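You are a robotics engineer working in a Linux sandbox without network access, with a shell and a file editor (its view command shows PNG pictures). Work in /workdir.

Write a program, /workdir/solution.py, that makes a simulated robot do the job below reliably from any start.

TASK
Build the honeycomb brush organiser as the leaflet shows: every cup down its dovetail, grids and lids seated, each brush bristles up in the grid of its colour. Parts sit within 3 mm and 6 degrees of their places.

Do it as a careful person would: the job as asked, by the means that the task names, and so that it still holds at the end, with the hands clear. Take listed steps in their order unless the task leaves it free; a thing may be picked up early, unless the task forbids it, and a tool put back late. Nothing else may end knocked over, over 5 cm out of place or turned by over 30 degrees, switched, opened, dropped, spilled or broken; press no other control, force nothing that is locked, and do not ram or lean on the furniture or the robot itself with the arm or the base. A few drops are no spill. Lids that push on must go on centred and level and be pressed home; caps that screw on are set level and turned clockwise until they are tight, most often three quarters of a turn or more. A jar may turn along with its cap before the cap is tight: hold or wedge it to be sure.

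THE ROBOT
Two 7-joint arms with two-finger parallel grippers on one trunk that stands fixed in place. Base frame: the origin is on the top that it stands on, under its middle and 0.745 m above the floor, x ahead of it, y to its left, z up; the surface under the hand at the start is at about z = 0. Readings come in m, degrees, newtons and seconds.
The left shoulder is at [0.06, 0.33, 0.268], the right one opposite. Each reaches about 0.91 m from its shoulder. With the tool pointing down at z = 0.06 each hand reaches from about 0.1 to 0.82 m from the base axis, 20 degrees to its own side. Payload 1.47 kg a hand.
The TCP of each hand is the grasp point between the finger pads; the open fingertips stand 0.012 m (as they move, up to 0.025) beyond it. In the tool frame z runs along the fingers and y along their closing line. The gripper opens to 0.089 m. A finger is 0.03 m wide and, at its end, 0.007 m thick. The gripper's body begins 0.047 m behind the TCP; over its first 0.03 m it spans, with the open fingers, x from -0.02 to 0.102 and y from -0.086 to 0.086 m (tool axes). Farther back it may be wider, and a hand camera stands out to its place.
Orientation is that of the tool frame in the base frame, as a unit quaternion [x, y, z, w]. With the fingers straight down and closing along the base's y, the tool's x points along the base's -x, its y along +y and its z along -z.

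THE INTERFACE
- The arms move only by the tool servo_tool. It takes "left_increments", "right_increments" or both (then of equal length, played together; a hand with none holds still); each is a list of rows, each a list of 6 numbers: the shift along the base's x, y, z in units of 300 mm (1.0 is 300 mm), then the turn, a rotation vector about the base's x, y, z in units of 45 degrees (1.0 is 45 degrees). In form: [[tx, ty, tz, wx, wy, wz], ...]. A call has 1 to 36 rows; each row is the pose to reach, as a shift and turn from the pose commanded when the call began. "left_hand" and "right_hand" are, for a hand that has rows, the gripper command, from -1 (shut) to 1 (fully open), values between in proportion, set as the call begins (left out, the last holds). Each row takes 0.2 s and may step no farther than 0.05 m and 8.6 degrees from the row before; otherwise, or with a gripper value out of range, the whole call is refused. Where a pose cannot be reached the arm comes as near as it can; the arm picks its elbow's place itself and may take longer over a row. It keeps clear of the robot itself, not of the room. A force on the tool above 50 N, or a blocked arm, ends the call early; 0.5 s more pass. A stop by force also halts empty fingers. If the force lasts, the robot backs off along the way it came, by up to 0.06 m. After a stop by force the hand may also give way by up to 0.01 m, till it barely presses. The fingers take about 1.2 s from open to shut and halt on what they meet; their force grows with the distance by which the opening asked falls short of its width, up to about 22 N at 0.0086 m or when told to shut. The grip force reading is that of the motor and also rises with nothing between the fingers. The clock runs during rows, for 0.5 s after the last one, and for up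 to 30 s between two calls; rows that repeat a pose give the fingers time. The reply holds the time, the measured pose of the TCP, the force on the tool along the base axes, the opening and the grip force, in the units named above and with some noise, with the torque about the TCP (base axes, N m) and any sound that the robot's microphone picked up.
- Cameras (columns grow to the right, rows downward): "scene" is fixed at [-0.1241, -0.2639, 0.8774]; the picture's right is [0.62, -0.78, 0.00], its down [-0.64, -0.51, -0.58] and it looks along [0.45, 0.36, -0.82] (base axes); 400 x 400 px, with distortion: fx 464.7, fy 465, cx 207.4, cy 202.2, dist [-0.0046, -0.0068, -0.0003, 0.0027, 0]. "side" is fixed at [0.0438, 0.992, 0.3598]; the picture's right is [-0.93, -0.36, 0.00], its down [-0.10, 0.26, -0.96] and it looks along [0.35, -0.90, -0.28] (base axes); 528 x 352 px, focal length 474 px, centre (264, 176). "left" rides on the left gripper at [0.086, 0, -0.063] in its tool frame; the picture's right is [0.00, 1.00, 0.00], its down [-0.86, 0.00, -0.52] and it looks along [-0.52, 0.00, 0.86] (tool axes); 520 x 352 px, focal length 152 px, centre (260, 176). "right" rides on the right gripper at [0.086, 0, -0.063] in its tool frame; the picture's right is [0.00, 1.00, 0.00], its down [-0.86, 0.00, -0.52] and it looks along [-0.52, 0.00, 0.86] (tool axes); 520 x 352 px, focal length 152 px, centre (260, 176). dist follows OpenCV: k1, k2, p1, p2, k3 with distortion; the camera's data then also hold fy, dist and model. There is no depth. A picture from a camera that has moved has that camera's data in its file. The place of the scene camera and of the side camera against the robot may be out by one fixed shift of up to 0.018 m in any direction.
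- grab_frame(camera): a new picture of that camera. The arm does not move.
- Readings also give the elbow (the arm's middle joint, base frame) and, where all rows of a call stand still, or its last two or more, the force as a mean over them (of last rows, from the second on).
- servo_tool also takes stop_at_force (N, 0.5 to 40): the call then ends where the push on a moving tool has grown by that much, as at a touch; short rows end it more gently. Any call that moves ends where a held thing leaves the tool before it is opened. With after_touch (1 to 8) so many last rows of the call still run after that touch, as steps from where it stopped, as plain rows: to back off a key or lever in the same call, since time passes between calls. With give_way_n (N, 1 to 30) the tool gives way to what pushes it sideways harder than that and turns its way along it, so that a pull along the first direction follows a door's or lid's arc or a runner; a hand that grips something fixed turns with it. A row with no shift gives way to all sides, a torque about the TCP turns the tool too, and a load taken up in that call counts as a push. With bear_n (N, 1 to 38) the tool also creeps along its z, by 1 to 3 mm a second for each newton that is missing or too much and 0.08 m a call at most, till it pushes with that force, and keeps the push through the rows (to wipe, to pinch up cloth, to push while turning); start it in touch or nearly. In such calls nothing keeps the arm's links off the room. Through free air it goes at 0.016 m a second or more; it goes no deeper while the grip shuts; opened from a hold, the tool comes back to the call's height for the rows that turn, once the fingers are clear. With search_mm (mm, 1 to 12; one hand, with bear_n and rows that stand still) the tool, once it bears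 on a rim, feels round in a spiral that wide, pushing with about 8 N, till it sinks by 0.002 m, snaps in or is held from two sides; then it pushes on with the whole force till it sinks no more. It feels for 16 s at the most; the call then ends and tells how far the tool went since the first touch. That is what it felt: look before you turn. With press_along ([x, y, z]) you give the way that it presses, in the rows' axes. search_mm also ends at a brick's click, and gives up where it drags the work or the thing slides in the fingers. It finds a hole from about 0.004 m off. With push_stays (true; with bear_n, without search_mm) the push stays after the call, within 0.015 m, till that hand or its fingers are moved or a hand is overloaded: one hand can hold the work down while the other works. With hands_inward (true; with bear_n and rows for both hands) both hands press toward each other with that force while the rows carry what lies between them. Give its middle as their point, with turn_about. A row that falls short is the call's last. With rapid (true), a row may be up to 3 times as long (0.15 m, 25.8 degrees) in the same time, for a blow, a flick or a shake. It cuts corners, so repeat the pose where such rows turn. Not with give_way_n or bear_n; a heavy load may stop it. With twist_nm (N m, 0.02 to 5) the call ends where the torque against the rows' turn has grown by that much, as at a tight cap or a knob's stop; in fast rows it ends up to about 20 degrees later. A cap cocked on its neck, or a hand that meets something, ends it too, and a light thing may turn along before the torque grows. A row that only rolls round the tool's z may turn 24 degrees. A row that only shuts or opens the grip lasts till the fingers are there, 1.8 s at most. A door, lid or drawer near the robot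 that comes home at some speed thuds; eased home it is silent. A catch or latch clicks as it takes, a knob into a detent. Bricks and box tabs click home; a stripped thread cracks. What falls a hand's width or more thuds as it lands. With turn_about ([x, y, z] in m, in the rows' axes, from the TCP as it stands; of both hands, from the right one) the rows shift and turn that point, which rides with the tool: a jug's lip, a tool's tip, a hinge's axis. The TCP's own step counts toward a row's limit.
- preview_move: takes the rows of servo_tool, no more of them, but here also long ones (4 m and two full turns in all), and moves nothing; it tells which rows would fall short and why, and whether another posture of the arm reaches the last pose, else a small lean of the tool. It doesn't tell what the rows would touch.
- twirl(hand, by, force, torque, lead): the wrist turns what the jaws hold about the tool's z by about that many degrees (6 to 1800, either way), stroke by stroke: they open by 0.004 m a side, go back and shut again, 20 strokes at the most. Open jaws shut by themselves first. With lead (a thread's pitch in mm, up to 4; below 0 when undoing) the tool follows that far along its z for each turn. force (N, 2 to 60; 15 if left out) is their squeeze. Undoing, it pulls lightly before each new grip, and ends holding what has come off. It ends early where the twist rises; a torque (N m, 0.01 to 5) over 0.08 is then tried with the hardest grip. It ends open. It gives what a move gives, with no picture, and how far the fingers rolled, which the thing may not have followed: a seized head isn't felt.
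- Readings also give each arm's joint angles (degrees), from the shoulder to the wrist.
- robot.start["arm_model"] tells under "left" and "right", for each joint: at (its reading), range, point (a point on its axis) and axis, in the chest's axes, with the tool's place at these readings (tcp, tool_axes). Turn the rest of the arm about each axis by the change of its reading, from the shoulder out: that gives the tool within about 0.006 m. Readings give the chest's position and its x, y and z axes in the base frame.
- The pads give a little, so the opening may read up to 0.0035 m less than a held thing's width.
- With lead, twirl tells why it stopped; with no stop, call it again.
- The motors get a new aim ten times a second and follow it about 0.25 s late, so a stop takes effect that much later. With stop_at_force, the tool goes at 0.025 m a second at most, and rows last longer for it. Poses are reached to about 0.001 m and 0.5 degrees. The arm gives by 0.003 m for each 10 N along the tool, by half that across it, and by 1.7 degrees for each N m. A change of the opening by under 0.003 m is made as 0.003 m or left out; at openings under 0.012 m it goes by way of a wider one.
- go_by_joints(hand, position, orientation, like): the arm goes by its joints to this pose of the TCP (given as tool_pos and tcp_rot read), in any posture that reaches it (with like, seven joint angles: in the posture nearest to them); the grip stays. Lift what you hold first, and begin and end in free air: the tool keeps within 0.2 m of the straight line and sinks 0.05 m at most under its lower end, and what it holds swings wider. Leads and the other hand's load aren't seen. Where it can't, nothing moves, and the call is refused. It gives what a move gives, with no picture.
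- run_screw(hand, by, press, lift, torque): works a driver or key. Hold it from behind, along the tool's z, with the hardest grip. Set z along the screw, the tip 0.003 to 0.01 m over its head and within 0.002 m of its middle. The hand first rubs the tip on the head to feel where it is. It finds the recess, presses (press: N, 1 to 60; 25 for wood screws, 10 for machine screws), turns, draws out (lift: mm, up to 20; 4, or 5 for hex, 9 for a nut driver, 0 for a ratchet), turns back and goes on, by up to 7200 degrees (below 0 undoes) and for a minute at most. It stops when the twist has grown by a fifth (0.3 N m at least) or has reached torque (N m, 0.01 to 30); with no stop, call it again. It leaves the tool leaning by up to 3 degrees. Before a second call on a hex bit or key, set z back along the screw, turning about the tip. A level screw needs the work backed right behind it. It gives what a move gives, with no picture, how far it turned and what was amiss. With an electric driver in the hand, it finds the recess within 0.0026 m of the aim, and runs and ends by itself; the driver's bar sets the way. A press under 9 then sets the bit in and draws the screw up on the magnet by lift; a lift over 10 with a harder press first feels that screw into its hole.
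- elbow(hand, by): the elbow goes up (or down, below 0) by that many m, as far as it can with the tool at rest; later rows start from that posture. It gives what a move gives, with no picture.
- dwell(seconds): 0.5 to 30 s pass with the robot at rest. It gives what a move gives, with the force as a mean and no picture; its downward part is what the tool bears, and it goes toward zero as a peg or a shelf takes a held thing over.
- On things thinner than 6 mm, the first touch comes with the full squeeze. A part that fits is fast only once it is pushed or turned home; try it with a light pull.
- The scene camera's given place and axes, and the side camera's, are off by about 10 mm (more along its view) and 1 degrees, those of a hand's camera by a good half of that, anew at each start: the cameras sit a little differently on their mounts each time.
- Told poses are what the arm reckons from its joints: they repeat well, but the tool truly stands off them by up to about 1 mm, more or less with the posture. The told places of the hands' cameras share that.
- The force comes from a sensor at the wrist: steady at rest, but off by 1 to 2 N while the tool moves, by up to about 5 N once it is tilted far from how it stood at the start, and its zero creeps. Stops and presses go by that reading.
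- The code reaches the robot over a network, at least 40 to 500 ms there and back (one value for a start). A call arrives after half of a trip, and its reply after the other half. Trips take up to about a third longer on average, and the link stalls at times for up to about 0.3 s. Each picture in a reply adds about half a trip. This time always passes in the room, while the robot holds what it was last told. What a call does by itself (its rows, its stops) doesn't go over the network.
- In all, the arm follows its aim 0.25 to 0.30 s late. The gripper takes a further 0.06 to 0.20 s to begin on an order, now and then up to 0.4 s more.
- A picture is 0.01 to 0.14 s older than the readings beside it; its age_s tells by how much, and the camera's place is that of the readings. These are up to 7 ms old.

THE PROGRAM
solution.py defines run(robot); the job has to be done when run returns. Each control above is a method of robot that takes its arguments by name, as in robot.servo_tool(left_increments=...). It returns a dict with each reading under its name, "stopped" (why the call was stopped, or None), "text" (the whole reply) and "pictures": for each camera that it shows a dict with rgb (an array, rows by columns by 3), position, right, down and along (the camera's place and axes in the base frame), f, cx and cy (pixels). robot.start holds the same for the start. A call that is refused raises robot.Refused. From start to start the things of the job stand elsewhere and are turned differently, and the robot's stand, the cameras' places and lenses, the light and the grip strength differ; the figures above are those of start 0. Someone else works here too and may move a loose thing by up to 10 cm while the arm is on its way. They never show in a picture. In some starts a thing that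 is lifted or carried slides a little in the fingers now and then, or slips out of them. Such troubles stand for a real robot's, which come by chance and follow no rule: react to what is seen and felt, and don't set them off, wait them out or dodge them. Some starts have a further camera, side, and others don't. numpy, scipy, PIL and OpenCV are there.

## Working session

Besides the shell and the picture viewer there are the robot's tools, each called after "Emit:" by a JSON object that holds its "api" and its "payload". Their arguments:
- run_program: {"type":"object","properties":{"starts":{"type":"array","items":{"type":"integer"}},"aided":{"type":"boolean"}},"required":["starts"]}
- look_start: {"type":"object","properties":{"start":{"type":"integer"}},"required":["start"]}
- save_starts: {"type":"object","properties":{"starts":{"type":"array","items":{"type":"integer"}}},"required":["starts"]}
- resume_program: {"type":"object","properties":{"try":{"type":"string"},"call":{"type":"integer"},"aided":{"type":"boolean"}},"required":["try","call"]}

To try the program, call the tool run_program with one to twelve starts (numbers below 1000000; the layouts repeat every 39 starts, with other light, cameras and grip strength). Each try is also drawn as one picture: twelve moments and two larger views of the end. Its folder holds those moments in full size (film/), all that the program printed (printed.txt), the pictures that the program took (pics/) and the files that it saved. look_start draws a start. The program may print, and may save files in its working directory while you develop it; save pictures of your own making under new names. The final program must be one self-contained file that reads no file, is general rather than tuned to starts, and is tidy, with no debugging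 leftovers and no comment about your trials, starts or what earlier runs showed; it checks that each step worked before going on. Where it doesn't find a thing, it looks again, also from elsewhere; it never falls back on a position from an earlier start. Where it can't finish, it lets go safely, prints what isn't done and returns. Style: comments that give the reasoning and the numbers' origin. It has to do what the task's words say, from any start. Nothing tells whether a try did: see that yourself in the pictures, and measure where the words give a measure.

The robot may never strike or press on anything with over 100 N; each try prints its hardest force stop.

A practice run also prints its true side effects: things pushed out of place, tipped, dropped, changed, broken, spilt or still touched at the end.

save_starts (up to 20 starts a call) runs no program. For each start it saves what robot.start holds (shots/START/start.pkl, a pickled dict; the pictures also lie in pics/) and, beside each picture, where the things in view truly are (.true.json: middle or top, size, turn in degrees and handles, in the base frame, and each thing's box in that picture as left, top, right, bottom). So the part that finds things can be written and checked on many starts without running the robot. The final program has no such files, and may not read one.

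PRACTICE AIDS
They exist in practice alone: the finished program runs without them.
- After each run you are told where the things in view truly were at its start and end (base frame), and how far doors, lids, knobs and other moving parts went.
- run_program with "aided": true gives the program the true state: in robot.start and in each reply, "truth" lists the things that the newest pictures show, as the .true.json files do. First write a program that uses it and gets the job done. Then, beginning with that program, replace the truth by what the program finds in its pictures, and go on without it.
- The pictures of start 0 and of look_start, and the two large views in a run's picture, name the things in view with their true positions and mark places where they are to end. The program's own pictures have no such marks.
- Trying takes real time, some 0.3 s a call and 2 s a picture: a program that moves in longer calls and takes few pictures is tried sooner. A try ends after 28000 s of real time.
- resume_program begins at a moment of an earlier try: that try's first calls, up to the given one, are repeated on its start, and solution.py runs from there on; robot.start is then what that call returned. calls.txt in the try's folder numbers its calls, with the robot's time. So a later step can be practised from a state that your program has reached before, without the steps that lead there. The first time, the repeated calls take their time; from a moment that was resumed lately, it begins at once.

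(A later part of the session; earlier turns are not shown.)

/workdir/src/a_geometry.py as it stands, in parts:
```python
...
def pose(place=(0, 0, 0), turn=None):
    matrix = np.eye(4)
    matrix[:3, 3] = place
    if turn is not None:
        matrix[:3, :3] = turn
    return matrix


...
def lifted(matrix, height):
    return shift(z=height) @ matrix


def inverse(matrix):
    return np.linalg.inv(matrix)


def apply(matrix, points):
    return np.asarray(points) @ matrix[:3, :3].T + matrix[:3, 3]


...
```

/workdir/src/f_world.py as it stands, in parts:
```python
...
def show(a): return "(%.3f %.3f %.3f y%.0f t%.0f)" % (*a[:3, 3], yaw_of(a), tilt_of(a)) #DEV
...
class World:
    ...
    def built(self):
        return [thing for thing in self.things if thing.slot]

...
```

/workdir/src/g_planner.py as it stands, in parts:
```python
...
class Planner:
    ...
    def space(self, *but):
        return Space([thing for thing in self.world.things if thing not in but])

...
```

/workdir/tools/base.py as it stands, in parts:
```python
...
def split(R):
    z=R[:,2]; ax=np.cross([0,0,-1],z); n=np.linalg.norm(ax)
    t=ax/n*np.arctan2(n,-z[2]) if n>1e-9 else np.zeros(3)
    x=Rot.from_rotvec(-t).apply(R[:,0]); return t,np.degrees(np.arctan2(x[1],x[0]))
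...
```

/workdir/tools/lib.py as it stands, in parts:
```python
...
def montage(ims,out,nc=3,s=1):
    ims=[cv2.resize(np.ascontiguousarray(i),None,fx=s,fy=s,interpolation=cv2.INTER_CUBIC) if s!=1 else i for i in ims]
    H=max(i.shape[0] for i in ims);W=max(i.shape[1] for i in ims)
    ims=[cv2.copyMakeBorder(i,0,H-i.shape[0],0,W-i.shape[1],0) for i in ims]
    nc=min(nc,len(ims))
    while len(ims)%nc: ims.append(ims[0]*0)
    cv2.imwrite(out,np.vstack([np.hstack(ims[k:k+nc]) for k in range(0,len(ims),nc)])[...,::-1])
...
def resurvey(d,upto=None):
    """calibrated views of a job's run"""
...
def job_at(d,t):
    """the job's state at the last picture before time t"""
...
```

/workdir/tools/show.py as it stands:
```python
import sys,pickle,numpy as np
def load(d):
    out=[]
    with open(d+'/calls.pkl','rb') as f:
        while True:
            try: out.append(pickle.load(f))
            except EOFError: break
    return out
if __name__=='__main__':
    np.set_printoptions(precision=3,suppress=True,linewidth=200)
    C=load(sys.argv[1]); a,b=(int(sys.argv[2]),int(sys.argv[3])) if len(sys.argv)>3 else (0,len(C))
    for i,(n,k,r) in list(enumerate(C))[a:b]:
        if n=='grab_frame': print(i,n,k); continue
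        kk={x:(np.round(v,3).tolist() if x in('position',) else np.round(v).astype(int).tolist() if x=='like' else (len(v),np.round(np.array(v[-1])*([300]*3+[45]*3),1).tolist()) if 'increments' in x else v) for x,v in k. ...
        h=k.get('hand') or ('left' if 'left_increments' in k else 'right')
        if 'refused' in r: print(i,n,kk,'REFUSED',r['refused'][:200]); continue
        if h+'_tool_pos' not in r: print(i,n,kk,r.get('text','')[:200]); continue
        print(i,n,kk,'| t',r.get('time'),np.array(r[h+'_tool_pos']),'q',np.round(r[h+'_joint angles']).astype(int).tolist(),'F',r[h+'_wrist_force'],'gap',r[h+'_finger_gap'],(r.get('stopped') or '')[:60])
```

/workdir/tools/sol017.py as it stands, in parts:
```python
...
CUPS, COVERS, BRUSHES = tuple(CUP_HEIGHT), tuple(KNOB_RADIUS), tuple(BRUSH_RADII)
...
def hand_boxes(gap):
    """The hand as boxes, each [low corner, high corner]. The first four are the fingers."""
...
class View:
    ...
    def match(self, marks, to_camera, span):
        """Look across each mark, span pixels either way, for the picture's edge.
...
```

```bash
cd /workdir && awk '($1>=600 && $1<=660) || ($1>=712 && $1<=772)' runs/020_start5/printed.txt | grep -v "travel\|stand\|rail\|sight\|free\|brush slide" | cut -c1-130 | head -80; grep "seated? purple brush" runs/020_start5/printed.txt
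```

```text
601 held purple brush d(-1.8 1.4 1.2|-0.2 -1.0 0.1) TRUE(0.1 -0.4 0.4 t1/1.0)
601 base 0.73 62 d(-0.4 0.5 -0.0|0.0 0.0 0.2)
603 held purple brush d(-1.8 1.1 1.2|0.1 -1.0 -0.1) TRUE(-0.2 0.4 -0.3 t1/1.0)
606 held purple brush d(-1.8 0.8 1.2|0.3 -1.0 -0.2) TRUE(0.0 -0.6 -0.3 t0/0.3)
606 base 0.69 50 d(-0.2 0.4 -0.0|0.0 0.0 0.1)
610 entry [-0.  0.  0.] d(-1.2 0.4 -0.6|0.1 -0.0 -0.1) [-0.1 -0.2 -1.1]
613 lower (3, 0.008) d(-1.0 0.4 82.5|0.3 -0.2 -0.1) [-0.1 -0.9 -0.7]
616 lower (5,) d(-0.8 -0.2 35.1|0.3 -0.2 -0.1) [-0.2 -0.7 -0.6]
617 lower (10,) d(1.3 0.0 31.3|0.4 -0.6 -0.1) [-0.4 -0.7 -1. ]
622 held purple brush d(-1.9 0.6 1.3|0.3 -1.1 -0.2) TRUE(-0.5 -0.4 0.9 t1/0.4)
622 base 0.75 60 d(0.6 -0.3 0.0|0.0 0.0 0.2)
624 held purple brush d(-1.9 0.5 1.3|0.3 -1.1 -0.2) TRUE(0.0 -0.5 0.7 t0/0.2)
624 base 0.73 52 d(0.1 -0.0 -0.0|0.0 -0.0 0.3)
627 entry [-0.  0.  0.] d(0.2 0.1 0.1|0.3 -0.1 0.0) [ 0.  -0.6 -0.8]
630 lower (3, 0.008) d(-0.3 0.2 83.1|0.2 -0.0 0.0) [-0.3 -0.6 -0.6]
633 lower (5,) d(-0.1 0.3 32.1|0.3 -0.1 0.0) [ 0.  -0.6 -0.7]
634 lower (10,) d(1.2 0.2 29.5|0.2 -0.4 0.2) [-0.1 -0.6 -0.8]
638 held purple brush d(-2.5 0.3 1.7|0.4 -1.4 -0.3) TRUE(-0.3 -0.4 -0.1 t0/0.1)
638 base 0.73 60 d(0.3 0.0 0.0|0.0 0.0 0.1)
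641 held purple brush d(-15.2 0.3 9.1|0.4 -8.3 -0.2) TRUE(4.4 0.0 -2.1 t0/6.9)
641 base 0.73 50 d(0.1 0.0 -0.0|0.0 0.0 0.1)
642 held purple brush d(-16.2 0.2 7.0|0.5 -8.3 -0.3) TRUE(5.4 -0.3 0.4 t7/0.3)
642 base 0.72 50 d(0.1 -0.2 0.0|0.0 0.0 0.1)
644 held purple brush d(-16.2 0.2 7.0|0.6 -8.3 -0.4) TRUE(5.5 -0.5 0.1 t7/0.4)
644 base 0.76 49 d(0.1 0.1 -0.0|0.0 0.0 -0.1)
648 entry [-0.  0.  0.] d(0.3 -0.4 0.3|-0.3 0.2 -0.1) [ 0.  -0.6 -0.5]
649 lower (3, 0.008) d(-0.2 0.2 94.0|-0.3 0.2 -0.1) [-0.2 -0.6 -0.6]
653 entry [-1.7  3.1  0. ] d(-1.6 3.5 0.1|0.1 0.2 -0.1) [-0.2 -0.4 -0.7]
654 lower (3, 0.008) d(-1.2 3.1 94.2|0.1 0.4 -0.2) [-0.2 -0.7  0. ]
658 entry [ 1.7 -3.1  0. ] d(1.9 -2.8 -0.4|-0.3 0.2 -0.1) [-0.3 -0.6 -0.5]
660 lower (3, 0.008) d(1.9 -2.8 94.1|-0.4 0.3 -0.1) [-0.3 -0.9 -0.1]
712 held purple brush d(-2.5 1.2 1.7|-0.1 -1.4 0.1) TRUE(-0.5 0.1 -0.3 t1/1.4)
712 base 0.77 62 d(0.0 -0.0 -0.0|0.0 0.0 0.3)
714 held purple brush d(-2.3 1.0 -1.1|0.1 -0.6 -0.1) TRUE(0.8 -0.1 2.3 t1/0.6)
715 held purple brush d(-2.3 1.0 -1.1|0.2 -0.6 -0.1) TRUE(0.1 -0.5 2.1 t1/0.6)
718 held purple brush d(-2.3 0.8 -1.1|0.3 -0.6 -0.2) TRUE(1.3 -0.6 2.1 t1/0.1)
718 base 0.71 50 d(-0.0 -0.0 -0.0|0.0 0.0 0.2)
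722 entry [-0.  0.  0.] d(0.3 -0.2 0.9|-0.2 -0.0 -0.3) [-0.3 -0.7 -0.3]
725 lower (3, 0.008) d(0.7 0.0 83.7|-0.2 -0.0 -0.3) [-0.4 -0.6 -0.4]
728 lower (5,) d(0.8 -0.3 29.6|-0.2 -0.0 -0.3) [-0.3 -0.8 -0.6]
730 lower (10,) d(2.2 -0.4 27.3|-0.1 -0.2 -0.2) [-0.1 -0.6 -0.8]
734 held purple brush d(-1.2 -0.6 -1.8|0.8 -0.0 -0.5) TRUE(1.2 -0.7 2.4 t0/0.6)
734 base 0.70 60 d(-0.2 -0.0 -0.0|0.0 0.0 -0.4)
737 held purple brush d(-1.2 -0.9 -1.8|1.0 -0.0 -0.7) TRUE(0.5 -0.7 1.9 t0/0.6)
737 base 0.69 50 d(-0.1 0.1 -0.0|0.0 0.0 -0.1)
738 entry [-0.  0.  0.] d(-0.2 0.0 0.3|0.1 -0.0 -0.1) [-0.3 -0.8 -0.5]
741 lower (3, 0.008) d(-0.1 -0.1 83.4|0.1 -0.0 -0.1) [-0.2 -0.4 -0.5]
744 lower (5,) d(-0.3 0.6 32.8|0.1 -0.0 -0.1) [-0.2 -0.6 -0.7]
745 lower (10,) d(1.6 0.6 29.7|0.1 -0.3 -0.1) [-0.2 -0.8 -0.7]
754 held purple brush d(-0.4 -1.3 -2.5|1.1 0.5 -0.8) TRUE(1.2 -0.7 2.2 t0/0.7)
754 base 0.66 74 d(0.0 -0.1 0.0|0.0 0.0 0.0)
756 held purple brush d(-0.4 -1.3 -2.5|1.2 0.5 -0.8) TRUE(0.1 -0.4 2.5 t1/0.2)
756 base 0.57 75 d(0.2 0.3 0.0|-0.0 0.0 0.1)
760 entry [-0. -0.  0.] d(-0.2 -0.4 0.2|-0.1 -0.1 -0.0) [-0.4 -0.9 -0.7]
763 lower (3, 0.008) d(-0.3 -0.7 83.0|-0.1 -0.1 -0.0) [-0.2 -0.8 -0.8]
767 lower (5,) d(-0.6 -0.5 6.8|-0.0 -0.1 0.0) [-0.8 -1.2 -0.1]
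771 seated? purple brush 0.73 24 d(0.7 -0.8 0.8|-0.8 2.1 -0.0)
771 PICK purple brush (0.408 -0.155 0.008 y0 t0) left grasp (-0.019 0.000 0.130 y180 t35) cost 0.0 0.3 0.0  to (0.412 0.186 0.015 
771 seated? purple brush 0.73 24 d(0.7 -0.8 0.8|-0.8 2.1 -0.0)
806 seated? purple brush 0.57 26 d(0.6 -0.1 0.1|-1.9 2.5 -0.3)
848 seated? purple brush 0.57 27 d(0.2 0.5 1.6|0.9 1.6 -0.1)
925 seated? purple brush 0.36 56 d(-0.9 2.1 0.6|0.1 1.6 0.0)
925 seated? purple brush 0.35 44 d(-1.7 -1.6 -0.3|-0.1 0.2 -0.3)
925 seated? purple brush 0.39 50 d(-5.5 -3.3 -2.2|0.2 1.0 -0.3)
```

```bash
cd /workdir && grep -n "PICK purple brush\|PICK black brush" runs/020_start5/printed.txt | cut -c1-200; cat > /tmp/t.py <<'EOF'
from lib import *
C,A,V,stand=resurvey('runs/020_start5')
ims=[]
for t in (606,622,624,718,734,756,771,923):
    v=min(V,key=lambda v:abs(v.t-t)); ims.append(v.rgb[40:300,160:360])
montage(ims,'v/a.png',4,2)
J=job_at('runs/020_start5',607); P=J.planner; W=J.world; arm=J.busy
print([(t.kind,show(t.pose)) for t in W.built() if t.kind in BRUSHES])
sp=P.space(arm.held); print(show(arm.tool),show(arm.held.pose))
z0=arm.held.pose[2,3]
for h in (.06,.05,.04,.035,.03,.02,.01,0):
    T=lifted(arm.tool,.016+h-z0); pts=apply(inverse(T),sp.cloud); B=hand_boxes(.0099)
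    o=np.maximum(np.maximum(B[:,0]-pts[:,None],pts[:,None]-B[:,1]),0); d=np.linalg.norm(o,axis=2); i,j=np.unravel_index(d.argmin(),d.shape)
    print(h,'%.1f'%(d.min()*1000),'box',j,pts[i]*1000,sp.cloud[i])
EOF
./py /tmp/t.py
```

```text
319:545 PICK black brush (0.365 -0.065 0.008 y0 t0) left grasp (-0.019 0.000 0.130 y180 t35) cost 0.0 0.0 0.1  to (0.385 0.231 0.015 y103 t0)
343:585 PICK purple brush (0.409 -0.065 0.009 y-0 t0) left grasp (-0.000 0.019 0.130 y90 t35) cost 0.0 0.0 0.8  to (0.401 0.204 0.015 y27 t0)
424:693 PICK purple brush (0.366 -0.110 0.008 y0 t1) left grasp (-0.000 0.019 0.130 y90 t35) cost 0.0 0.0 0.8  to (0.400 0.207 0.015 y29 t0)
481:771 PICK purple brush (0.408 -0.155 0.008 y0 t0) left grasp (-0.019 0.000 0.130 y180 t35) cost 0.0 0.3 0.0  to (0.412 0.186 0.015 y119 t0)
505:806 PICK purple brush (0.108 0.030 0.015 y89 t90) left grasp (0.000 0.025 0.124 y90 t60) cost 1.5 0.0 0.8  to (0.389 0.186 0.015 y119 t0)
542:848 PICK black brush (0.366 -0.155 0.008 y-0 t1) left grasp (-0.018 0.005 0.130 y165 t35) cost 0.0 0.0 0.4  to (0.363 0.231 0.015 y42 t0)
562:879 PICK black brush (0.406 -0.109 0.009 y-1 t1) left grasp (0.009 0.016 0.130 y60 t35) cost 0.0 0.0 0.0  to (0.375 0.251 0.015 y27 t0)
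[('black brush', '(0.386 0.231 0.015 y-63 t0)')]
(0.389 0.223 0.259 y-62 t146) (0.400 0.206 0.128 y27 t0)
0.06 7.9 box 0 [21.804  0.94  23.378] [0.388 0.228 0.175]
0.05 2.8 box 0 [17.541  3.825 14.191] [0.39  0.231 0.175]
0.04 0.1 box 0 [13.998  4.84  12.969] [0.392 0.229 0.168]
0.035 0.0 box 0 [14.401  6.492  6.657] [0.391 0.233 0.168]
0.03 0.0 box 0 [13.56   6.494  5.416] [0.391 0.233 0.165]
0.02 0.0 box 0 [12.719  6.498  4.174] [0.391 0.233 0.156]
0.01 0.0 box 0 [12.614  5.6    4.002] [0.391 0.233 0.146]
0 0.0 box 0 [12.39   5.602  3.671] [0.391 0.233 0.137]
```

View /workdir/v/a.png

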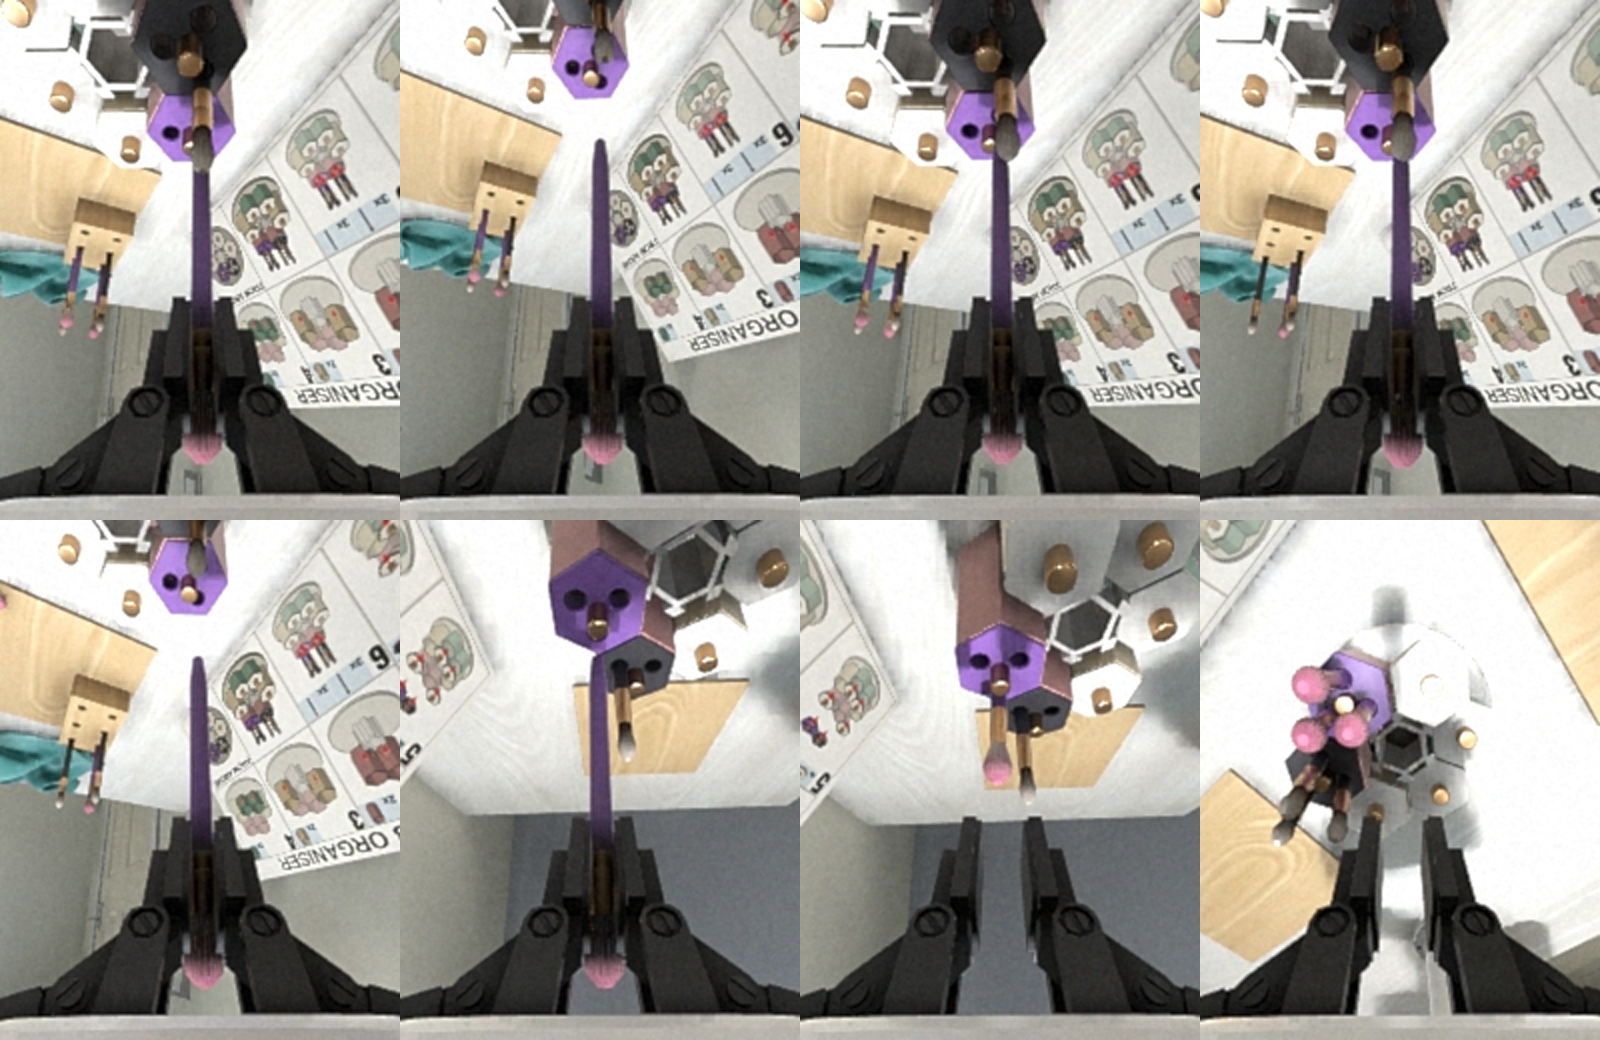

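```bash
cd /workdir && cat > tools/trace.py <<'EOF'
from lib import *
d=sys.argv[1]; pat=sys.argv[2]; C=load(d); last={}
for n,k,r in C:
    tr=[t for t in r.get('truth') or () if pat in t['name']] if n=='grab_frame' else []
    st=[t for t in C[0][2]['truth'] if 'stand' in t['name']][0]
    for t in tr:
        c=np.array(t['centre'])
        if np.linalg.norm((c-st['centre'])[:2])<.075 and c[2]<.112:
            key=[q for q in last if q[0]==t['name'] and np.linalg.norm(np.array(q[1])-c)<.008]
            key=key[0] if key else (t['name'],tuple(c))
            val=(tuple(c),t['tilt'])
            if last.get(key)!=val: print('%.0f'%r['time'],t['name'][:12],c,'t',t['tilt'],'new'*(key not in last)); last[key]=val
EOF
./py tools/trace.py runs/020_start2 "k brush"; ./py tools/trace.py runs/020_start9 "eye brush"; ./py tools/trace.py runs/020_start5 "purple brush grid"; ./py tools/trace.py runs/020_start5 "tall"; sed -n 1,45p src/b_shapes.py
```

```text
# ----------------------------------------------------------------------------
# Shapes. The sizes are the kit's, measured on its parts. Every part has its
# origin in the middle of its foot and z upward; a cup has its rail on +x.
# ----------------------------------------------------------------------------
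FLAT = 0.0255           # half the width across flats of cup, lid, grid and hub
MOUTH = 0.023           # the same inside a cup
CUP_HEIGHT = {"tall": 0.092, "medium": 0.070, "low": 0.048}
CUP_FLOOR = 0.003
PLATE_TOP, HUB_TOP = 0.012, 0.072
SEAT_RADIUS = 0.0529    # hub axis to cup axis, in the middle of the dovetail's 1.3 mm of play
PLUG, LID_TOP, KNOB_TOP = 0.009, 0.012, 0.027
KNOB_RADIUS = {"lid": 0.0075, "black grid": 0.006, "purple grid": 0.006}
HOLE_RING, HOLE_RADIUS = 0.0131, 0.0063
HOLE_ANGLES = (30, 150, 270)
BRUSH_LENGTH = 0.160
HANDLE, FERRULE_WIDTH = 0.0046, 0.010     # the handle's radius; what the jaws read on the ferrule
HEAD_RADIUS = {"black brush": 0.0055, "purple brush": 0.008}
BOARD_TOP, RACK_TOP = 0.008, 0.050
COLOUR = {"tall": "pink", "medium": "tan", "low": "green", "lid": "white", "black grid": "dark grey",
          "purple grid": "purple", "black brush": "black", "purple brush": "purple"}
CUPS, COVERS, BRUSHES = tuple(CUP_HEIGHT), tuple(KNOB_RADIUS), tuple(HEAD_RADIUS)


def polygon(radius, corners, first=0.0):
    return np.array([heading(first + 360 * k / corners)[:2] for k in range(corners)]) * radius


def hexagon(flat):
    return polygon(flat / np.cos(np.pi / 6), 6, 30)


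def rectangle(x0, x1, y0, y1):
    return np.array([(x0, y0), (x1, y0), (x1, y1), (x0, y1)])


def turned(outline, angle):
    return np.asarray(outline) @ rotation((0, 0, angle))[:2, :2].T


def sides(outline):
    return zip(outline, np.roll(outline, -1, axis=0))

Traceback (most recent call last):
  File "/workdir/tools/trace.py", line 12, in <module>
    if last.get(key)!=val: print('%.0f'%r['time'],t['name'][:12],c,'t',t['tilt'],'new'*(key not in last)); last[key]=val
                                        ~^^^^^^^^
KeyError: 'time'
Traceback (most recent call last):
  File "/workdir/tools/trace.py", line 12, in <module>
    if last.get(key)!=val: print('%.0f'%r['time'],t['name'][:12],c,'t',t['tilt'],'new'*(key not in last)); last[key]=val
                                        ~^^^^^^^^
KeyError: 'time'
Traceback (most recent call last):
  File "/workdir/tools/trace.py", line 12, in <module>
    if last.get(key)!=val: print('%.0f'%r['time'],t['name'][:12],c,'t',t['tilt'],'new'*(key not in last)); last[key]=val
                                        ~^^^^^^^^
KeyError: 'time'
Traceback (most recent call last):
  File "/workdir/tools/trace.py", line 12, in <module>
    if last.get(key)!=val: print('%.0f'%r['time'],t['name'][:12],c,'t',t['tilt'],'new'*(key not in last)); last[key]=val
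                                        ~^^^^^^^^
KeyError: 'time'
```

```bash
cd /workdir && sed -i "s/^for n,k,r in C:/now=0\nfor n,k,r in C:\n    now=r.get('time',now)/; s/%r\['time'\]/%now/" tools/trace.py; ./py tools/trace.py runs/020_start2 "k brush"; ./py tools/trace.py runs/020_start9 "eye brush"; ./py tools/trace.py runs/020_start5 "purple brush grid"; ./py tools/trace.py runs/020_start5 "tall"; awk '$1>=385 && $1<=404' runs/020_start5/printed.txt | cut -c1-130
```

```text
478 black brush  [0.313 0.255 0.109] t 0 new
687 purple cheek [0.334 0.221 0.096] t 0 new
724 purple cheek [0.321 0.201 0.096] t 5 new
724 purple cheek [0.334 0.22  0.096] t 1 
759 black brush  [0.312 0.255 0.109] t 0 
759 purple cheek [0.343 0.199 0.096] t 1 new
759 purple cheek [0.32  0.201 0.096] t 5 
759 purple cheek [0.334 0.22  0.096] t 0 
798 black brush  [0.312 0.254 0.109] t 0 
798 purple cheek [0.343 0.198 0.096] t 2 
750 black eye br [0.25  0.201 0.096] t 4 new
788 black eye br [0.266 0.183 0.096] t 0 new
937 black eye br [0.272 0.206 0.096] t 5 new
937 black eye br [0.265 0.183 0.096] t 0 
404 purple brush [0.399 0.192 0.109] t 0 new
446 purple brush [0.4   0.192 0.109] t 0 
585 purple brush [0.399 0.192 0.109] t 0 
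622 purple brush [0.4   0.192 0.109] t 0 
806 purple brush [0.4   0.191 0.109] t 0 
848 purple brush [0.401 0.191 0.109] t 0 
130 tall hexagon [0.373 0.234 0.058] t 0 new
171 tall hexagon [0.395 0.191 0.058] t 0 new
309 tall hexagon [0.395 0.192 0.058] t 0 
404 tall hexagon [0.395 0.191 0.058] t 0 
446 tall hexagon [0.373 0.235 0.058] t 0 
545 tall hexagon [0.396 0.191 0.058] t 0 
622 tall hexagon [0.396 0.192 0.058] t 0 
387 travel left (0.399 0.191 0.169 y-145 t180) [22, -15, 0, 143, 0, 52, 80] 1
388   free 0.69 > 0.68 39 d(-2.2 0.6 0.4|-0.1 0.2 -0.3)
388 held purple grid d(-1.5 0.5 -0.4|-0.1 0.2 -0.4) TRUE(-0.1 0.4 1.4 t1/0.3)
388 stand 0.63 258 d(-0.6 -0.3 0.0|0.0 -0.0 -0.1)
388 base 0.69 51 d(0.0 0.2 0.0|0.0 -0.0 0.2)
390   free 0.53 > 0.75 39 d(-2.2 0.7 0.3|-0.0 0.1 0.1)
390 slid
390 held purple grid d(-2.2 0.7 0.3|-0.0 0.1 0.1) TRUE(0.2 0.5 0.6 t1/0.2)
390 stand 0.60 263 d(0.1 0.6 0.0|0.0 -0.0 -0.0)
390 base 0.65 51 d(-0.1 0.1 0.0|0.0 -0.0 0.0)
392   free 0.75 > 0.75 39 d(0.0 0.1 -0.1|0.2 0.1 0.1)
392 held purple grid d(0.0 0.1 -0.0|0.2 0.0 0.1) TRUE(-0.1 0.2 0.2 t1/0.2)
392 stand 0.61 257 d(0.3 -0.2 0.0|0.0 -0.0 0.0)
392 base 0.67 50 d(0.0 0.1 0.0|0.0 -0.0 0.1)
396 entry [ 0. -0.  0.] d(0.9 -0.4 0.6|0.1 0.1 0.0) [ 0.  -0.6 -0.3]
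398 lower 5 d(0.7 -1.1 1.6|0.3 0.1 0.0) [ 0.1 -0.5  0.6]
399 lower 12 d(1.6 -0.9 1.4|0.1 -0.0 0.0) [-2.7 -0.5  9.8]
404 stand 0.61 250 d(-0.1 -0.1 0.0|0.0 -0.0 0.1)
404 seated? purple grid 0.73 64 d(1.2 1.4 0.8|-1.2 1.0 0.1)
404 PICK black grid (0.385 0.001 0.008 y30 t0) left grasp (0.000 0.000 0.039 y-30 t0) cost 0.0 0.2 0.3  to (0.374 0.237 0.095 y58 
404 travel left (0.385 0.000 0.219 y-100 t180) [46, -1, 0, 119, 0, 61, 46] 1
```

```bash
cd /workdir && awk '($1>=735 && $1<=750) || ($1>=922 && $1<=937)' runs/020_start9/printed.txt | grep -v "travel\|stand\|free" | cut -c1-130; awk '($1>=706 && $1<=724)' runs/020_start2/printed.txt | grep -v "travel\|stand\|free" | cut -c1-130; cat > /tmp/t.py <<'EOF'
from lib import *
C=load('runs/020_start9'); now=0
for n,k,r in C:
    now=r.get('time',now)
    if 739<now<751:
        print(now,n,r.get('right_tool_pos'),r.get('right_finger_gap'),r.get('right_wrist_force'),[(t['centre'],t['tilt']) for t in r.get('truth') or () if 'eye' in t['name'] and t['centre'][1]>.1])
EOF
./py /tmp/t.py
```

```text
737   brush slide 0.1 tip None
737 held black brush d(0.7 0.5 -0.5|0.3 0.4 -0.2) TRUE(2.0 0.3 0.2 t1/0.2)
737 base 0.62 69 d(-0.1 -0.1 -0.0|0.0 -0.0 -0.2)
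738 entry [-0. -0.  0.] d(0.2 -0.1 -0.1|-0.1 -0.0 0.1) [0.5 0.  0.4]
741 lower (3, 0.008) d(0.4 -0.3 82.6|-0.1 -0.0 0.1) [0.3 0.1 0.5]
745 lower (5,) d(1.0 0.0 2.7|-0.1 -0.1 0.1) [0.5 0.4 0.6]
750 seated? black brush 0.60 25 d(1.4 -0.8 -0.6|0.0 0.2 0.3)
750 PICK black brush (0.365 -0.156 0.010 y13 t0) right grasp (-0.005 -0.018 0.130 y-105 t35) cost 0.0 0.0 0.0  to (0.265 0.184 0.0
924   brush slide -0.9 tip None
924 held black brush d(3.3 0.7 -2.4|0.1 1.9 -0.1) TRUE(0.0 0.2 1.8 t0/0.3)
924 base 0.70 58 d(-0.0 0.1 -0.0|-0.0 -0.0 0.2)
926 entry [0. 0. 0.] d(-0.0 0.0 -0.0|-0.1 0.2 0.4) [ 0.3 -0.4 -0.2]
929 lower (3, 0.008) d(-0.3 0.0 83.0|0.0 0.1 0.3) [ 1.  -0.1 -0.3]
933 lower (5,) d(0.3 -0.2 3.4|-0.0 -0.5 0.3) [ 0.9  0.  -0.3]
937 seated? black brush 0.61 26 d(1.1 -0.1 2.2|0.7 -1.0 0.6)
706   brush slide 0.8 tip -1.3
706 held purple brush d(0.9 0.7 -0.6|-0.2 0.5 0.1) TRUE(-1.4 0.3 1.8 t2/0.7)
706 base 0.64 67 d(-0.6 0.3 -0.0|0.0 0.0 -0.2)
709   brush slide 0.5 tip None
709 held purple brush d(0.9 0.8 -0.6|-0.3 0.5 0.2) TRUE(-1.3 0.1 2.6 t1/0.5)
709 base 0.64 65 d(0.1 0.4 0.0|-0.0 0.0 0.0)
713 entry [-0. -0.  0.] d(0.0 -0.3 0.6|0.1 0.3 -0.2) [-0.1 -0.6 -0.1]
716 lower (3, 0.008) d(0.0 -0.5 83.6|0.1 0.3 -0.2) [-0.2 -0.4  0. ]
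719 lower (5,) d(0.6 -0.3 3.0|0.1 0.3 -0.2) [-0.3 -0.5 -0.1]
724 seated? purple brush 0.58 27 d(0.3 0.3 2.6|-0.5 1.7 0.1)
724 PICK purple brush (0.409 -0.066 0.008 y-1 t0) right grasp (0.009 0.016 0.130 y60 t35) cost 0.0 0.0 0.6  to (0.343 0.198 0.015 
741.1 servo_tool [0.237, 0.1885, 0.2279] 0.0101 [0.3, 0.1, 0.5] [([0.25, 0.2, 0.177], 1)]
745.0 servo_tool [0.2376, 0.1888, 0.148] 0.0101 [0.5, 0.4, 0.6] [([0.25, 0.2, 0.097], 1)]
746.6 servo_tool [0.2377, 0.1888, 0.1481] 0.0156 [0.4, 0.0, 0.8] [([0.25, 0.201, 0.096], 4)]
748.3 servo_tool [0.2192, 0.1736, 0.1805] 0.0156 [0.3, 0.1, 0.7] [([0.25, 0.201, 0.096], 4)]
749.8 servo_tool [0.2191, 0.1734, 0.2319] 0.0156 [0.5, 0.1, 0.5] [([0.25, 0.201, 0.096], 4)]
749.8 grab_frame None None None [([0.25, 0.201, 0.096], 4)]
```

```bash
cd /workdir && cat > tools/rel.py <<'EOF'
from lib import *
for d in sys.argv[1:]:
    C=load(d); now=0; prev=None
    for n,k,r in C:
        now=r.get('time',now)
        if n=='servo_tool' and 'truth' in r:
            h=[s for s in('left','right') if s+'_hand' in k]
            if h and prev and abs(prev[h[0]+'_finger_gap']-.0099)<.001 and .014<r[h[0]+'_finger_gap']<.018:
                tp=np.array(r[h[0]+'_tool_pos']); B=[t for t in prev['truth'] if t['name'].endswith('brush')]
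                if B:
                    a=min(B,key=lambda t:np.linalg.norm((tp-t['centre'])[:2])+(t['centre'][2]<.0965)*.015); b=min([t for t in r['truth'] if t['name']==a['name']],key=lambda t:np.linalg.norm(np.subtract(t['centre'],a['centre'])))
                    print(d[-7:],now,h[0][0],a['name'][:6],a['centre'],a['tilt'],'->',(np.subtract(b['centre'],a['centre'])*1000).round(),b['tilt'],prev[h[0]+'_wrist_force'])
            prev=r
EOF
./py tools/rel.py runs/020_start{0,2,5,9,11}
```

```text
_start0 572.2 r purple [0.326, 0.125, 0.097] 1 -> [ 0.  2. -1.] 0 [-0.1, 0.1, 0.4]
_start0 603.0 r black  [0.305, 0.166, 0.096] 0 -> [0. 0. 0.] 0 [0.7, -0.1, 0.1]
_start0 644.8 l black  [0.324, 0.155, 0.097] 1 -> [ 0. -1. -1.] 0 [0.0, -0.6, 0.0]
_start0 676.0 l purple [0.306, 0.113, 0.097] 1 -> [ 1.  1. -1.] 0 [-0.1, -0.5, -0.1]
_start0 719.4 l purple [0.326, 0.104, 0.097] 1 -> [-1.  0. -1.] 1 [0.6, -0.4, -0.1]
_start0 749.3 l black  [0.325, 0.178, 0.097] 0 -> [ 0.  0. -1.] 0 [0.2, -0.3, 0.1]
_start2 612.8 r black  [0.301, 0.249, 0.097] 0 -> [-1.  0. -1.] 0 [-0.1, -0.3, 0.0]
_start2 649.9 r black  [0.323, 0.247, 0.097] 0 -> [ 0.  0. -1.] 0 [0.2, -0.4, 0.0]
_start2 683.6 r purple [0.334, 0.22, 0.097] 1 -> [ 0.  1. -1.] 0 [-0.2, -0.6, 0.5]
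_start2 720.5 r purple [0.322, 0.202, 0.097] 1 -> [-1. -1. -1.] 5 [-0.3, -0.5, -0.1]
_start2 755.5 r purple [0.343, 0.2, 0.096] 1 -> [ 0. -1.  0.] 1 [-0.2, -0.3, 1.6]
_start2 794.9 l black  [0.313, 0.266, 0.096] 0 -> [0. 0. 0.] 0 [0.6, -1.1, 1.3]
_start5 581.8 l black  [0.388, 0.23, 0.097] 1 -> [-1. -1. -1.] 0 [-0.3, -0.6, -0.5]
_start5 689.8 l purple [0.186, 0.029, 0.013] 87 -> [ 0.  0. -3.] 85 [0.5, -0.9, 0.8]
_start5 768.1 l purple [0.401, 0.205, 0.099] 1 -> [ 0.  1. -3.] 2 [-0.8, -1.2, -0.1]
_start5 802.8 l purple [0.413, 0.185, 0.097] 1 -> [-1.  0. -1.] 4 [-1.3, -1.1, 0.3]
_start5 844.0 l purple [0.39, 0.185, 0.097] 2 -> [-1.  0. -1.] 2 [-1.2, -0.9, -1.0]
_start5 875.7 l black  [0.361, 0.23, 0.097] 1 -> [ 2.  2. -1.] 6 [-0.7, -0.7, -0.7]
_start5 911.5 l black  [0.375, 0.252, 0.097] 1 -> [ 1.  0. -1.] 0 [0.0, -0.9, 0.1]
_start9 746.6 r black  [0.25, 0.2, 0.097] 1 -> [ 0.  1. -1.] 4 [0.5, 0.4, 0.6]
_start9 785.1 r black  [0.266, 0.184, 0.096] 1 -> [ 0. -1.  0.] 0 [0.3, -0.1, 0.2]
_start9 825.1 r purple [0.255, 0.157, 0.096] 1 -> [ 0. -1.  0.] 0 [0.1, -1.1, 4.0]
_start9 868.4 l purple [0.236, 0.152, 0.096] 2 -> [-3. -1.  0.] 0 [-0.7, 0.7, 3.1]
_start9 901.3 l purple [0.248, 0.137, 0.098] 1 -> [ 0.  0. -2.] 1 [0.1, 0.0, -0.4]
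_start9 934.1 l black  [0.271, 0.204, 0.097] 2 -> [ 1.  2. -1.] 5 [0.9, 0.0, -0.3]
start11 929.5 l black  [0.35, 0.256, 0.098] 1 -> [-1.  1. -2.] 1 [0.5, -0.5, -1.4]
start11 966.6 l black  [0.367, 0.273, 0.097] 1 -> [-1. -1. -1.] 0 [0.3, -0.5, 1.3]
start11 1002.1 l black  [0.372, 0.251, 0.098] 1 -> [ 0. -1. -2.] 2 [-1.3, -0.4, -0.7]
```

```bash
cd /workdir && cat > /tmp/t.py <<'EOF'
import re,sys,numpy as np,collections
np.set_printoptions(precision=1,suppress=True,linewidth=200)
for d in sys.argv[1:]:
    L=open(d+'/printed.txt').read().split('\n'); R=collections.defaultdict(list)
    for i,l in enumerate(L):
        m=re.match(r'(\d+) held (.*) d\((.*)\|(.*)\) TRUE\((\S+) (\S+) (\S+) t(\d+)/(\S+)\)',l)
        if m:
            e=np.array([*map(float,(m[5],m[6],m[7]))])
            if np.abs(e).max()<15:
                k='cup' if m[2] in('tall','medium','low') else 'brush' if 'brush' in m[2] else 'cover'
                R[k].append([*e,float(m[9])-float(m[8])])
                if 'slid' in L[i-1].split(): print('   ',d[-7:],L[i-2].strip()[:70],'|',l[l.index('TRUE'):],m[2])
    for k,v in R.items(): v=np.array(v); print(d[-7:],k,len(v),'mean',v.mean(0),'sd',v.std(0),'max',np.abs(v).max(0))
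EOF
./py /tmp/t.py runs/020_start{0,2,5,9,11}; grep -h "entry\|lower" runs/020_start{0,2,9}/printed.txt | grep -c entry;  grep -h "entry" runs/020_start{0,2,9,11}/printed.txt | grep -v "\[-\?0\. *-\?0\. *0\.\]\|\[ *-\?0\. *-\?0\. *0\.\]"
```

```text
    _start0 343   free 0.46 > 0.69 34 d(-2.1 0.9 0.4|0.1 2.7 -1.6) | TRUE(-1.7 -0.4 1.0 t2/3.7) lid
_start0 cup 10 mean [ 0.  -0.3 -0.2 -0.1] sd [0.5 0.5 0.7 0.4] max [1.  1.  1.7 0.7]
_start0 cover 9 mean [-0.9 -0.   0.2 -0.1] sd [1.  0.4 1.  1. ] max [3.1 0.7 2.  1.7]
_start0 brush 20 mean [ 0.2 -0.1  1.6  0.2] sd [0.5 0.4 0.4 0.6] max [1.2 0.7 2.3 1.3]
_start2 cup 10 mean [ 0.  -0.4 -0.2  0.1] sd [0.3 0.4 0.5 0.2] max [0.5 0.9 0.9 0.4]
_start2 cover 10 mean [-0.8  0.1  0.4 -0.3] sd [1.3 0.5 1.2 0.9] max [3.3 1.3 2.7 1.9]
_start2 brush 13 mean [-0.2  0.1  2.5 -0.1] sd [0.7 0.3 0.6 0.6] max [1.4 0.7 3.6 1.3]
    _start5 390   free 0.53 > 0.75 39 d(-2.2 0.7 0.3|-0.0 0.1 0.1) | TRUE(0.2 0.5 0.6 t1/0.2) purple grid
_start5 cup 10 mean [-0.   0.2  0.6  0.2] sd [0.4 0.3 0.4 0.4] max [0.9 0.6 1.1 0.9]
_start5 cover 10 mean [-1.   0.2  0.2 -0.8] sd [1.1 0.2 0.8 1.3] max [2.5 0.5 1.4 2.8]
_start5 brush 38 mean [ 0.6 -0.2  1.  -0.3] sd [1.6 0.3 1.6 2.1] max [5.5 0.7 4.7 6.9]
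    _start9 423   free 0.35 > 0.75 81 d(1.3 0.8 10.4|-0.4 -2.3 0.1) | TRUE(0.5 0.4 1.4 t1/2.2) low
    _start9 606   free 0.46 > 0.68 35 d(-3.5 0.8 0.6|-0.4 2.8 0.9) | TRUE(0.5 -0.3 0.1 t2/2.7) lid
    _start9 700   free 0.54 > 0.67 40 d(-2.2 0.8 -0.1|-0.2 1.7 -0.4) | TRUE(1.8 -0.5 -0.0 t1/1.2) purple grid
    _start9 1258   free 0.58 > 0.75 81 d(2.2 0.8 -2.2|-0.1 -6.8 0.0) | TRUE(-0.7 0.0 1.7 t4/6.8) low
_start9 cup 34 mean [ 0.6  0.4 -0.7  0.5] sd [0.5 0.3 0.7 0.6] max [1.2 1.1 1.7 2.8]
_start9 cover 8 mean [ 0.9 -0.1 -0.1 -0.4] sd [0.5 0.5 0.8 0.6] max [1.8 0.7 1.5 1.1]
_start9 brush 19 mean [ 0.5 -0.2  1.7 -0.1] sd [0.9 0.4 1.6 0.5] max [2.1 0.9 3.9 0.9]
start11 cup 10 mean [  0.1  -0.4  -0.1 -17.9] sd [ 0.6  1.8  0.3 53.7] max [  0.9   5.4   0.7 178.9]
start11 cover 6 mean [ 0.6 -0.  -0.4 -0.4] sd [0.6 0.4 0.3 0.6] max [1.6 0.7 0.9 1.1]
start11 brush 10 mean [ 1.4 -0.1  0.6 -0.3] sd [0.4 0.3 0.5 0.6] max [2.2 0.4 1.5 0.9]
61
411 entry [ 1.6 -0.9  0. ] d(1.4 -1.1 -0.2|0.1 0.1 -0.1) [ 0.1 -0.1  0.1]
416 entry [-0.   1.8  0. ] d(0.5 1.4 0.7|0.1 0.0 -0.1) [ 0.1 -0.1  0.1]
422 entry [-1.5 -0.9  0. ] d(-1.1 -0.9 0.8|-0.4 -0.2 0.3) [ 0.2 -0.4 -0.2]
428 entry [1.5 0.9 0. ] d(1.6 0.5 -0.3|0.1 0.0 -0.1) [ 0.1 -0.1  0.5]
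433 entry [-1.6  0.9  0. ] d(-2.1 0.7 -0.0|0.1 0.0 -0.1) [ 0.1 -0.2 -0.4]
439 entry [ 0.  -1.8  0. ] d(0.4 -1.6 -0.3|-0.3 -0.2 -0.1) [ 0.  -0.3  0.2]
473 entry [1.6 0.9 0. ] d(1.1 1.1 0.3|0.2 -0.1 0.0) [ 0.2 -0.7  0. ]
478 entry [-1.6  0.9  0. ] d(-1.9 1.3 0.0|-0.0 -0.0 -0.2) [ 0.1 -0.6  0.2]
```

```bash
cd /workdir && grep -l "^411 entry" runs/020_start*/printed.txt; awk '($1>=378 && $1<=482)' runs/020_start0/printed.txt | grep -v "travel\|stand" | cut -c1-130
```

```text
runs/020_start0/printed.txt
380 entry [-0. -0.  0.] d(0.8 0.3 0.3|-0.2 0.2 -0.2) [-0.4 -0.4  0.3]
382 lower 5 d(0.7 -0.4 0.9|-0.2 0.2 -0.2) [-0.5 -0.2  1.1]
382 lower 12 d(0.7 -0.7 0.6|-0.1 0.0 -0.2) [-2.6  3.3 11.2]
388 seated? lid 0.76 51 d(0.2 -0.7 0.0|1.5 -1.4 -0.1)
388 PICK purple grid (0.318 -0.076 0.008 y30 t1) left grasp (0.000 0.000 0.039 y-30 t0) cost 0.0 0.3 0.3  to (0.319 0.115 0.095 y3
392 sight purple grid 0.71 54 like 1.00 d(-0.2 0.1 0.1|0.4 0.6 -0.3)
394 sight purple grid 0.62 65 like 1.00 d(0.3 -0.0 0.3|0.3 -0.5 0.9)
396 down d(0.2 0.1 -0.2|-0.2 0.4 -0.2) [ 0.  -0.5  0.2]
398 grip 0.0119 [ 0.  -0.5  0.2]
402   free 0.76 > 0.75 42 d(-0.9 0.8 0.6|-0.1 0.3 0.5)
402 held purple grid d(-0.5 0.9 0.2|-0.2 0.3 0.5) TRUE(-0.7 0.0 -0.2 t0/0.4)
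402 base 0.58 51 d(-0.2 0.1 -0.0|-0.0 -0.0 -0.4)
403   free 0.75 > 0.75 42 d(-0.8 0.8 0.4|-0.2 0.3 0.7)
403 held purple grid d(-0.4 0.9 0.1|-0.2 0.4 0.7) TRUE(-0.5 -0.4 0.4 t1/0.1)
403 base 0.57 50 d(-0.1 0.1 -0.0|-0.0 -0.0 -0.4)
406 entry [ 0. -0.  0.] d(0.0 -0.2 0.2|-0.4 -0.2 0.5) [ 0.1 -0.1  0. ]
408 lower 5 d(0.7 -0.4 9.0|-0.4 -0.3 0.5) [-0.2 -1.   0.9]
409 lower 10 d(1.0 -0.2 8.8|-0.3 -0.2 0.5) [-0.4 -0.2  0.9]
411 entry [ 1.6 -0.9  0. ] d(1.4 -1.1 -0.2|0.1 0.1 -0.1) [ 0.1 -0.1  0.1]
412 lower 5 d(1.4 -0.9 8.9|0.1 0.0 -0.1) [0.  0.  1.1]
413 lower 10 d(1.7 -0.6 8.7|0.1 0.0 0.0) [-0.2  0.3  0.8]
416 entry [-0.   1.8  0. ] d(0.5 1.4 0.7|0.1 0.0 -0.1) [ 0.1 -0.1  0.1]
418 lower 5 d(1.0 1.1 8.5|0.1 0.0 -0.1) [ 0.  -0.5  1. ]
419 lower 10 d(1.0 1.4 8.3|0.1 0.1 -0.1) [ 0.  -0.3  0.9]
422 entry [-1.5 -0.9  0. ] d(-1.1 -0.9 0.8|-0.4 -0.2 0.3) [ 0.2 -0.4 -0.2]
423 lower 5 d(-0.7 -0.8 7.9|-0.4 -0.2 0.3) [ 0.1 -0.3  0.9]
425 lower 10 d(-0.6 -1.3 7.7|-0.4 -0.2 0.3) [ 0.2 -0.3 -0.1]
428 entry [1.5 0.9 0. ] d(1.6 0.5 -0.3|0.1 0.0 -0.1) [ 0.1 -0.1  0.5]
429 lower 5 d(1.4 0.8 7.6|0.2 0.0 -0.1) [-0.7 -0.2  0.6]
430 lower 10 d(2.2 0.5 7.8|0.1 0.0 -0.1) [-0.7 -0.1  1.1]
433 entry [-1.6  0.9  0. ] d(-2.1 0.7 -0.0|0.1 0.0 -0.1) [ 0.1 -0.2 -0.4]
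434 lower 5 d(-0.4 0.3 7.6|0.2 0.0 -0.1) [-0.4 -0.2  0.3]
436 lower 10 d(-0.8 0.3 7.6|0.2 0.0 -0.1) [-0.3 -0.5  1.3]
439 entry [ 0.  -1.8  0. ] d(0.4 -1.6 -0.3|-0.3 -0.2 -0.1) [ 0.  -0.3  0.2]
441 lower 5 d(1.0 -2.0 -0.9|-0.4 -0.2 -0.1) [-0.3  0.2  1.1]
442 lower 12 d(0.8 -1.6 -1.1|-0.5 -0.3 -0.1) [-0.9  0.2  4. ]
446 seated? purple grid 0.69 68 d(1.6 -0.9 1.8|0.2 -0.3 0.5)
446 PICK black grid (0.396 -0.013 0.007 y84 t0) left grasp (0.000 -0.000 0.039 y-90 t0) cost 0.0 0.0 0.3  to (0.319 0.166 0.095 y3
449 sight black grid 0.79 54 like 1.00 d(-0.1 -0.2 0.5|0.4 0.4 0.6)
452 sight black grid 0.76 65 like 1.00 d(-1.1 0.7 -0.4|-1.0 -0.4 -0.0)
455 down d(0.2 0.2 0.0|0.2 -0.2 -0.1) [ 0.2 -0.3  0.3]
456 grip 0.0119 [ 0.2 -0.5  0.4]
461   free 0.69 > 0.70 43 d(0.3 0.9 -0.2|-0.3 -0.5 0.1)
461 held black grid d(0.1 1.0 -0.1|-0.3 -0.4 0.1) TRUE(0.0 0.1 -1.4 t0/0.3)
461 base 0.65 46 d(-0.1 0.1 -0.0|0.0 -0.0 -0.1)
462   free 0.69 > 0.70 42 d(0.4 0.9 -0.6|-0.3 -0.2 0.0)
462 held black grid d(0.1 1.0 -0.3|-0.3 -0.3 -0.1) TRUE(-0.2 0.7 -1.0 t0/0.3)
462 base 0.76 43 d(-0.1 -0.0 -0.0|0.0 -0.0 -0.1)
467 entry [0. 0. 0.] d(-0.4 -0.0 0.3|0.0 -0.2 -0.4) [ 0.1 -0.2  0.1]
468 lower 5 d(1.3 -0.4 7.5|0.0 -0.2 -0.4) [-0.1 -0.5  1.2]
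470 lower 10 d(1.2 0.1 7.4|-0.3 -0.4 -0.4) [-0.2 -0.4  1. ]
473 entry [1.6 0.9 0. ] d(1.1 1.1 0.3|0.2 -0.1 0.0) [ 0.2 -0.7  0. ]
474 lower 5 d(2.0 0.8 7.8|0.2 -0.2 0.0) [ 0.1 -0.3  0.7]
475 lower 10 d(2.7 0.5 7.8|0.3 -0.5 0.2) [ 0.1 -0.2  0.8]
478 entry [-1.6  0.9  0. ] d(-1.9 1.3 0.0|-0.0 -0.0 -0.2) [ 0.1 -0.6  0.2]
480 lower 5 d(-1.3 0.9 -1.1|-0.0 -0.0 -0.2) [ 0.  -0.5  1.2]
481 lower 12 d(-0.9 0.6 -1.2|-0.2 -0.1 -0.4) [-1.   0.   4.7]
```

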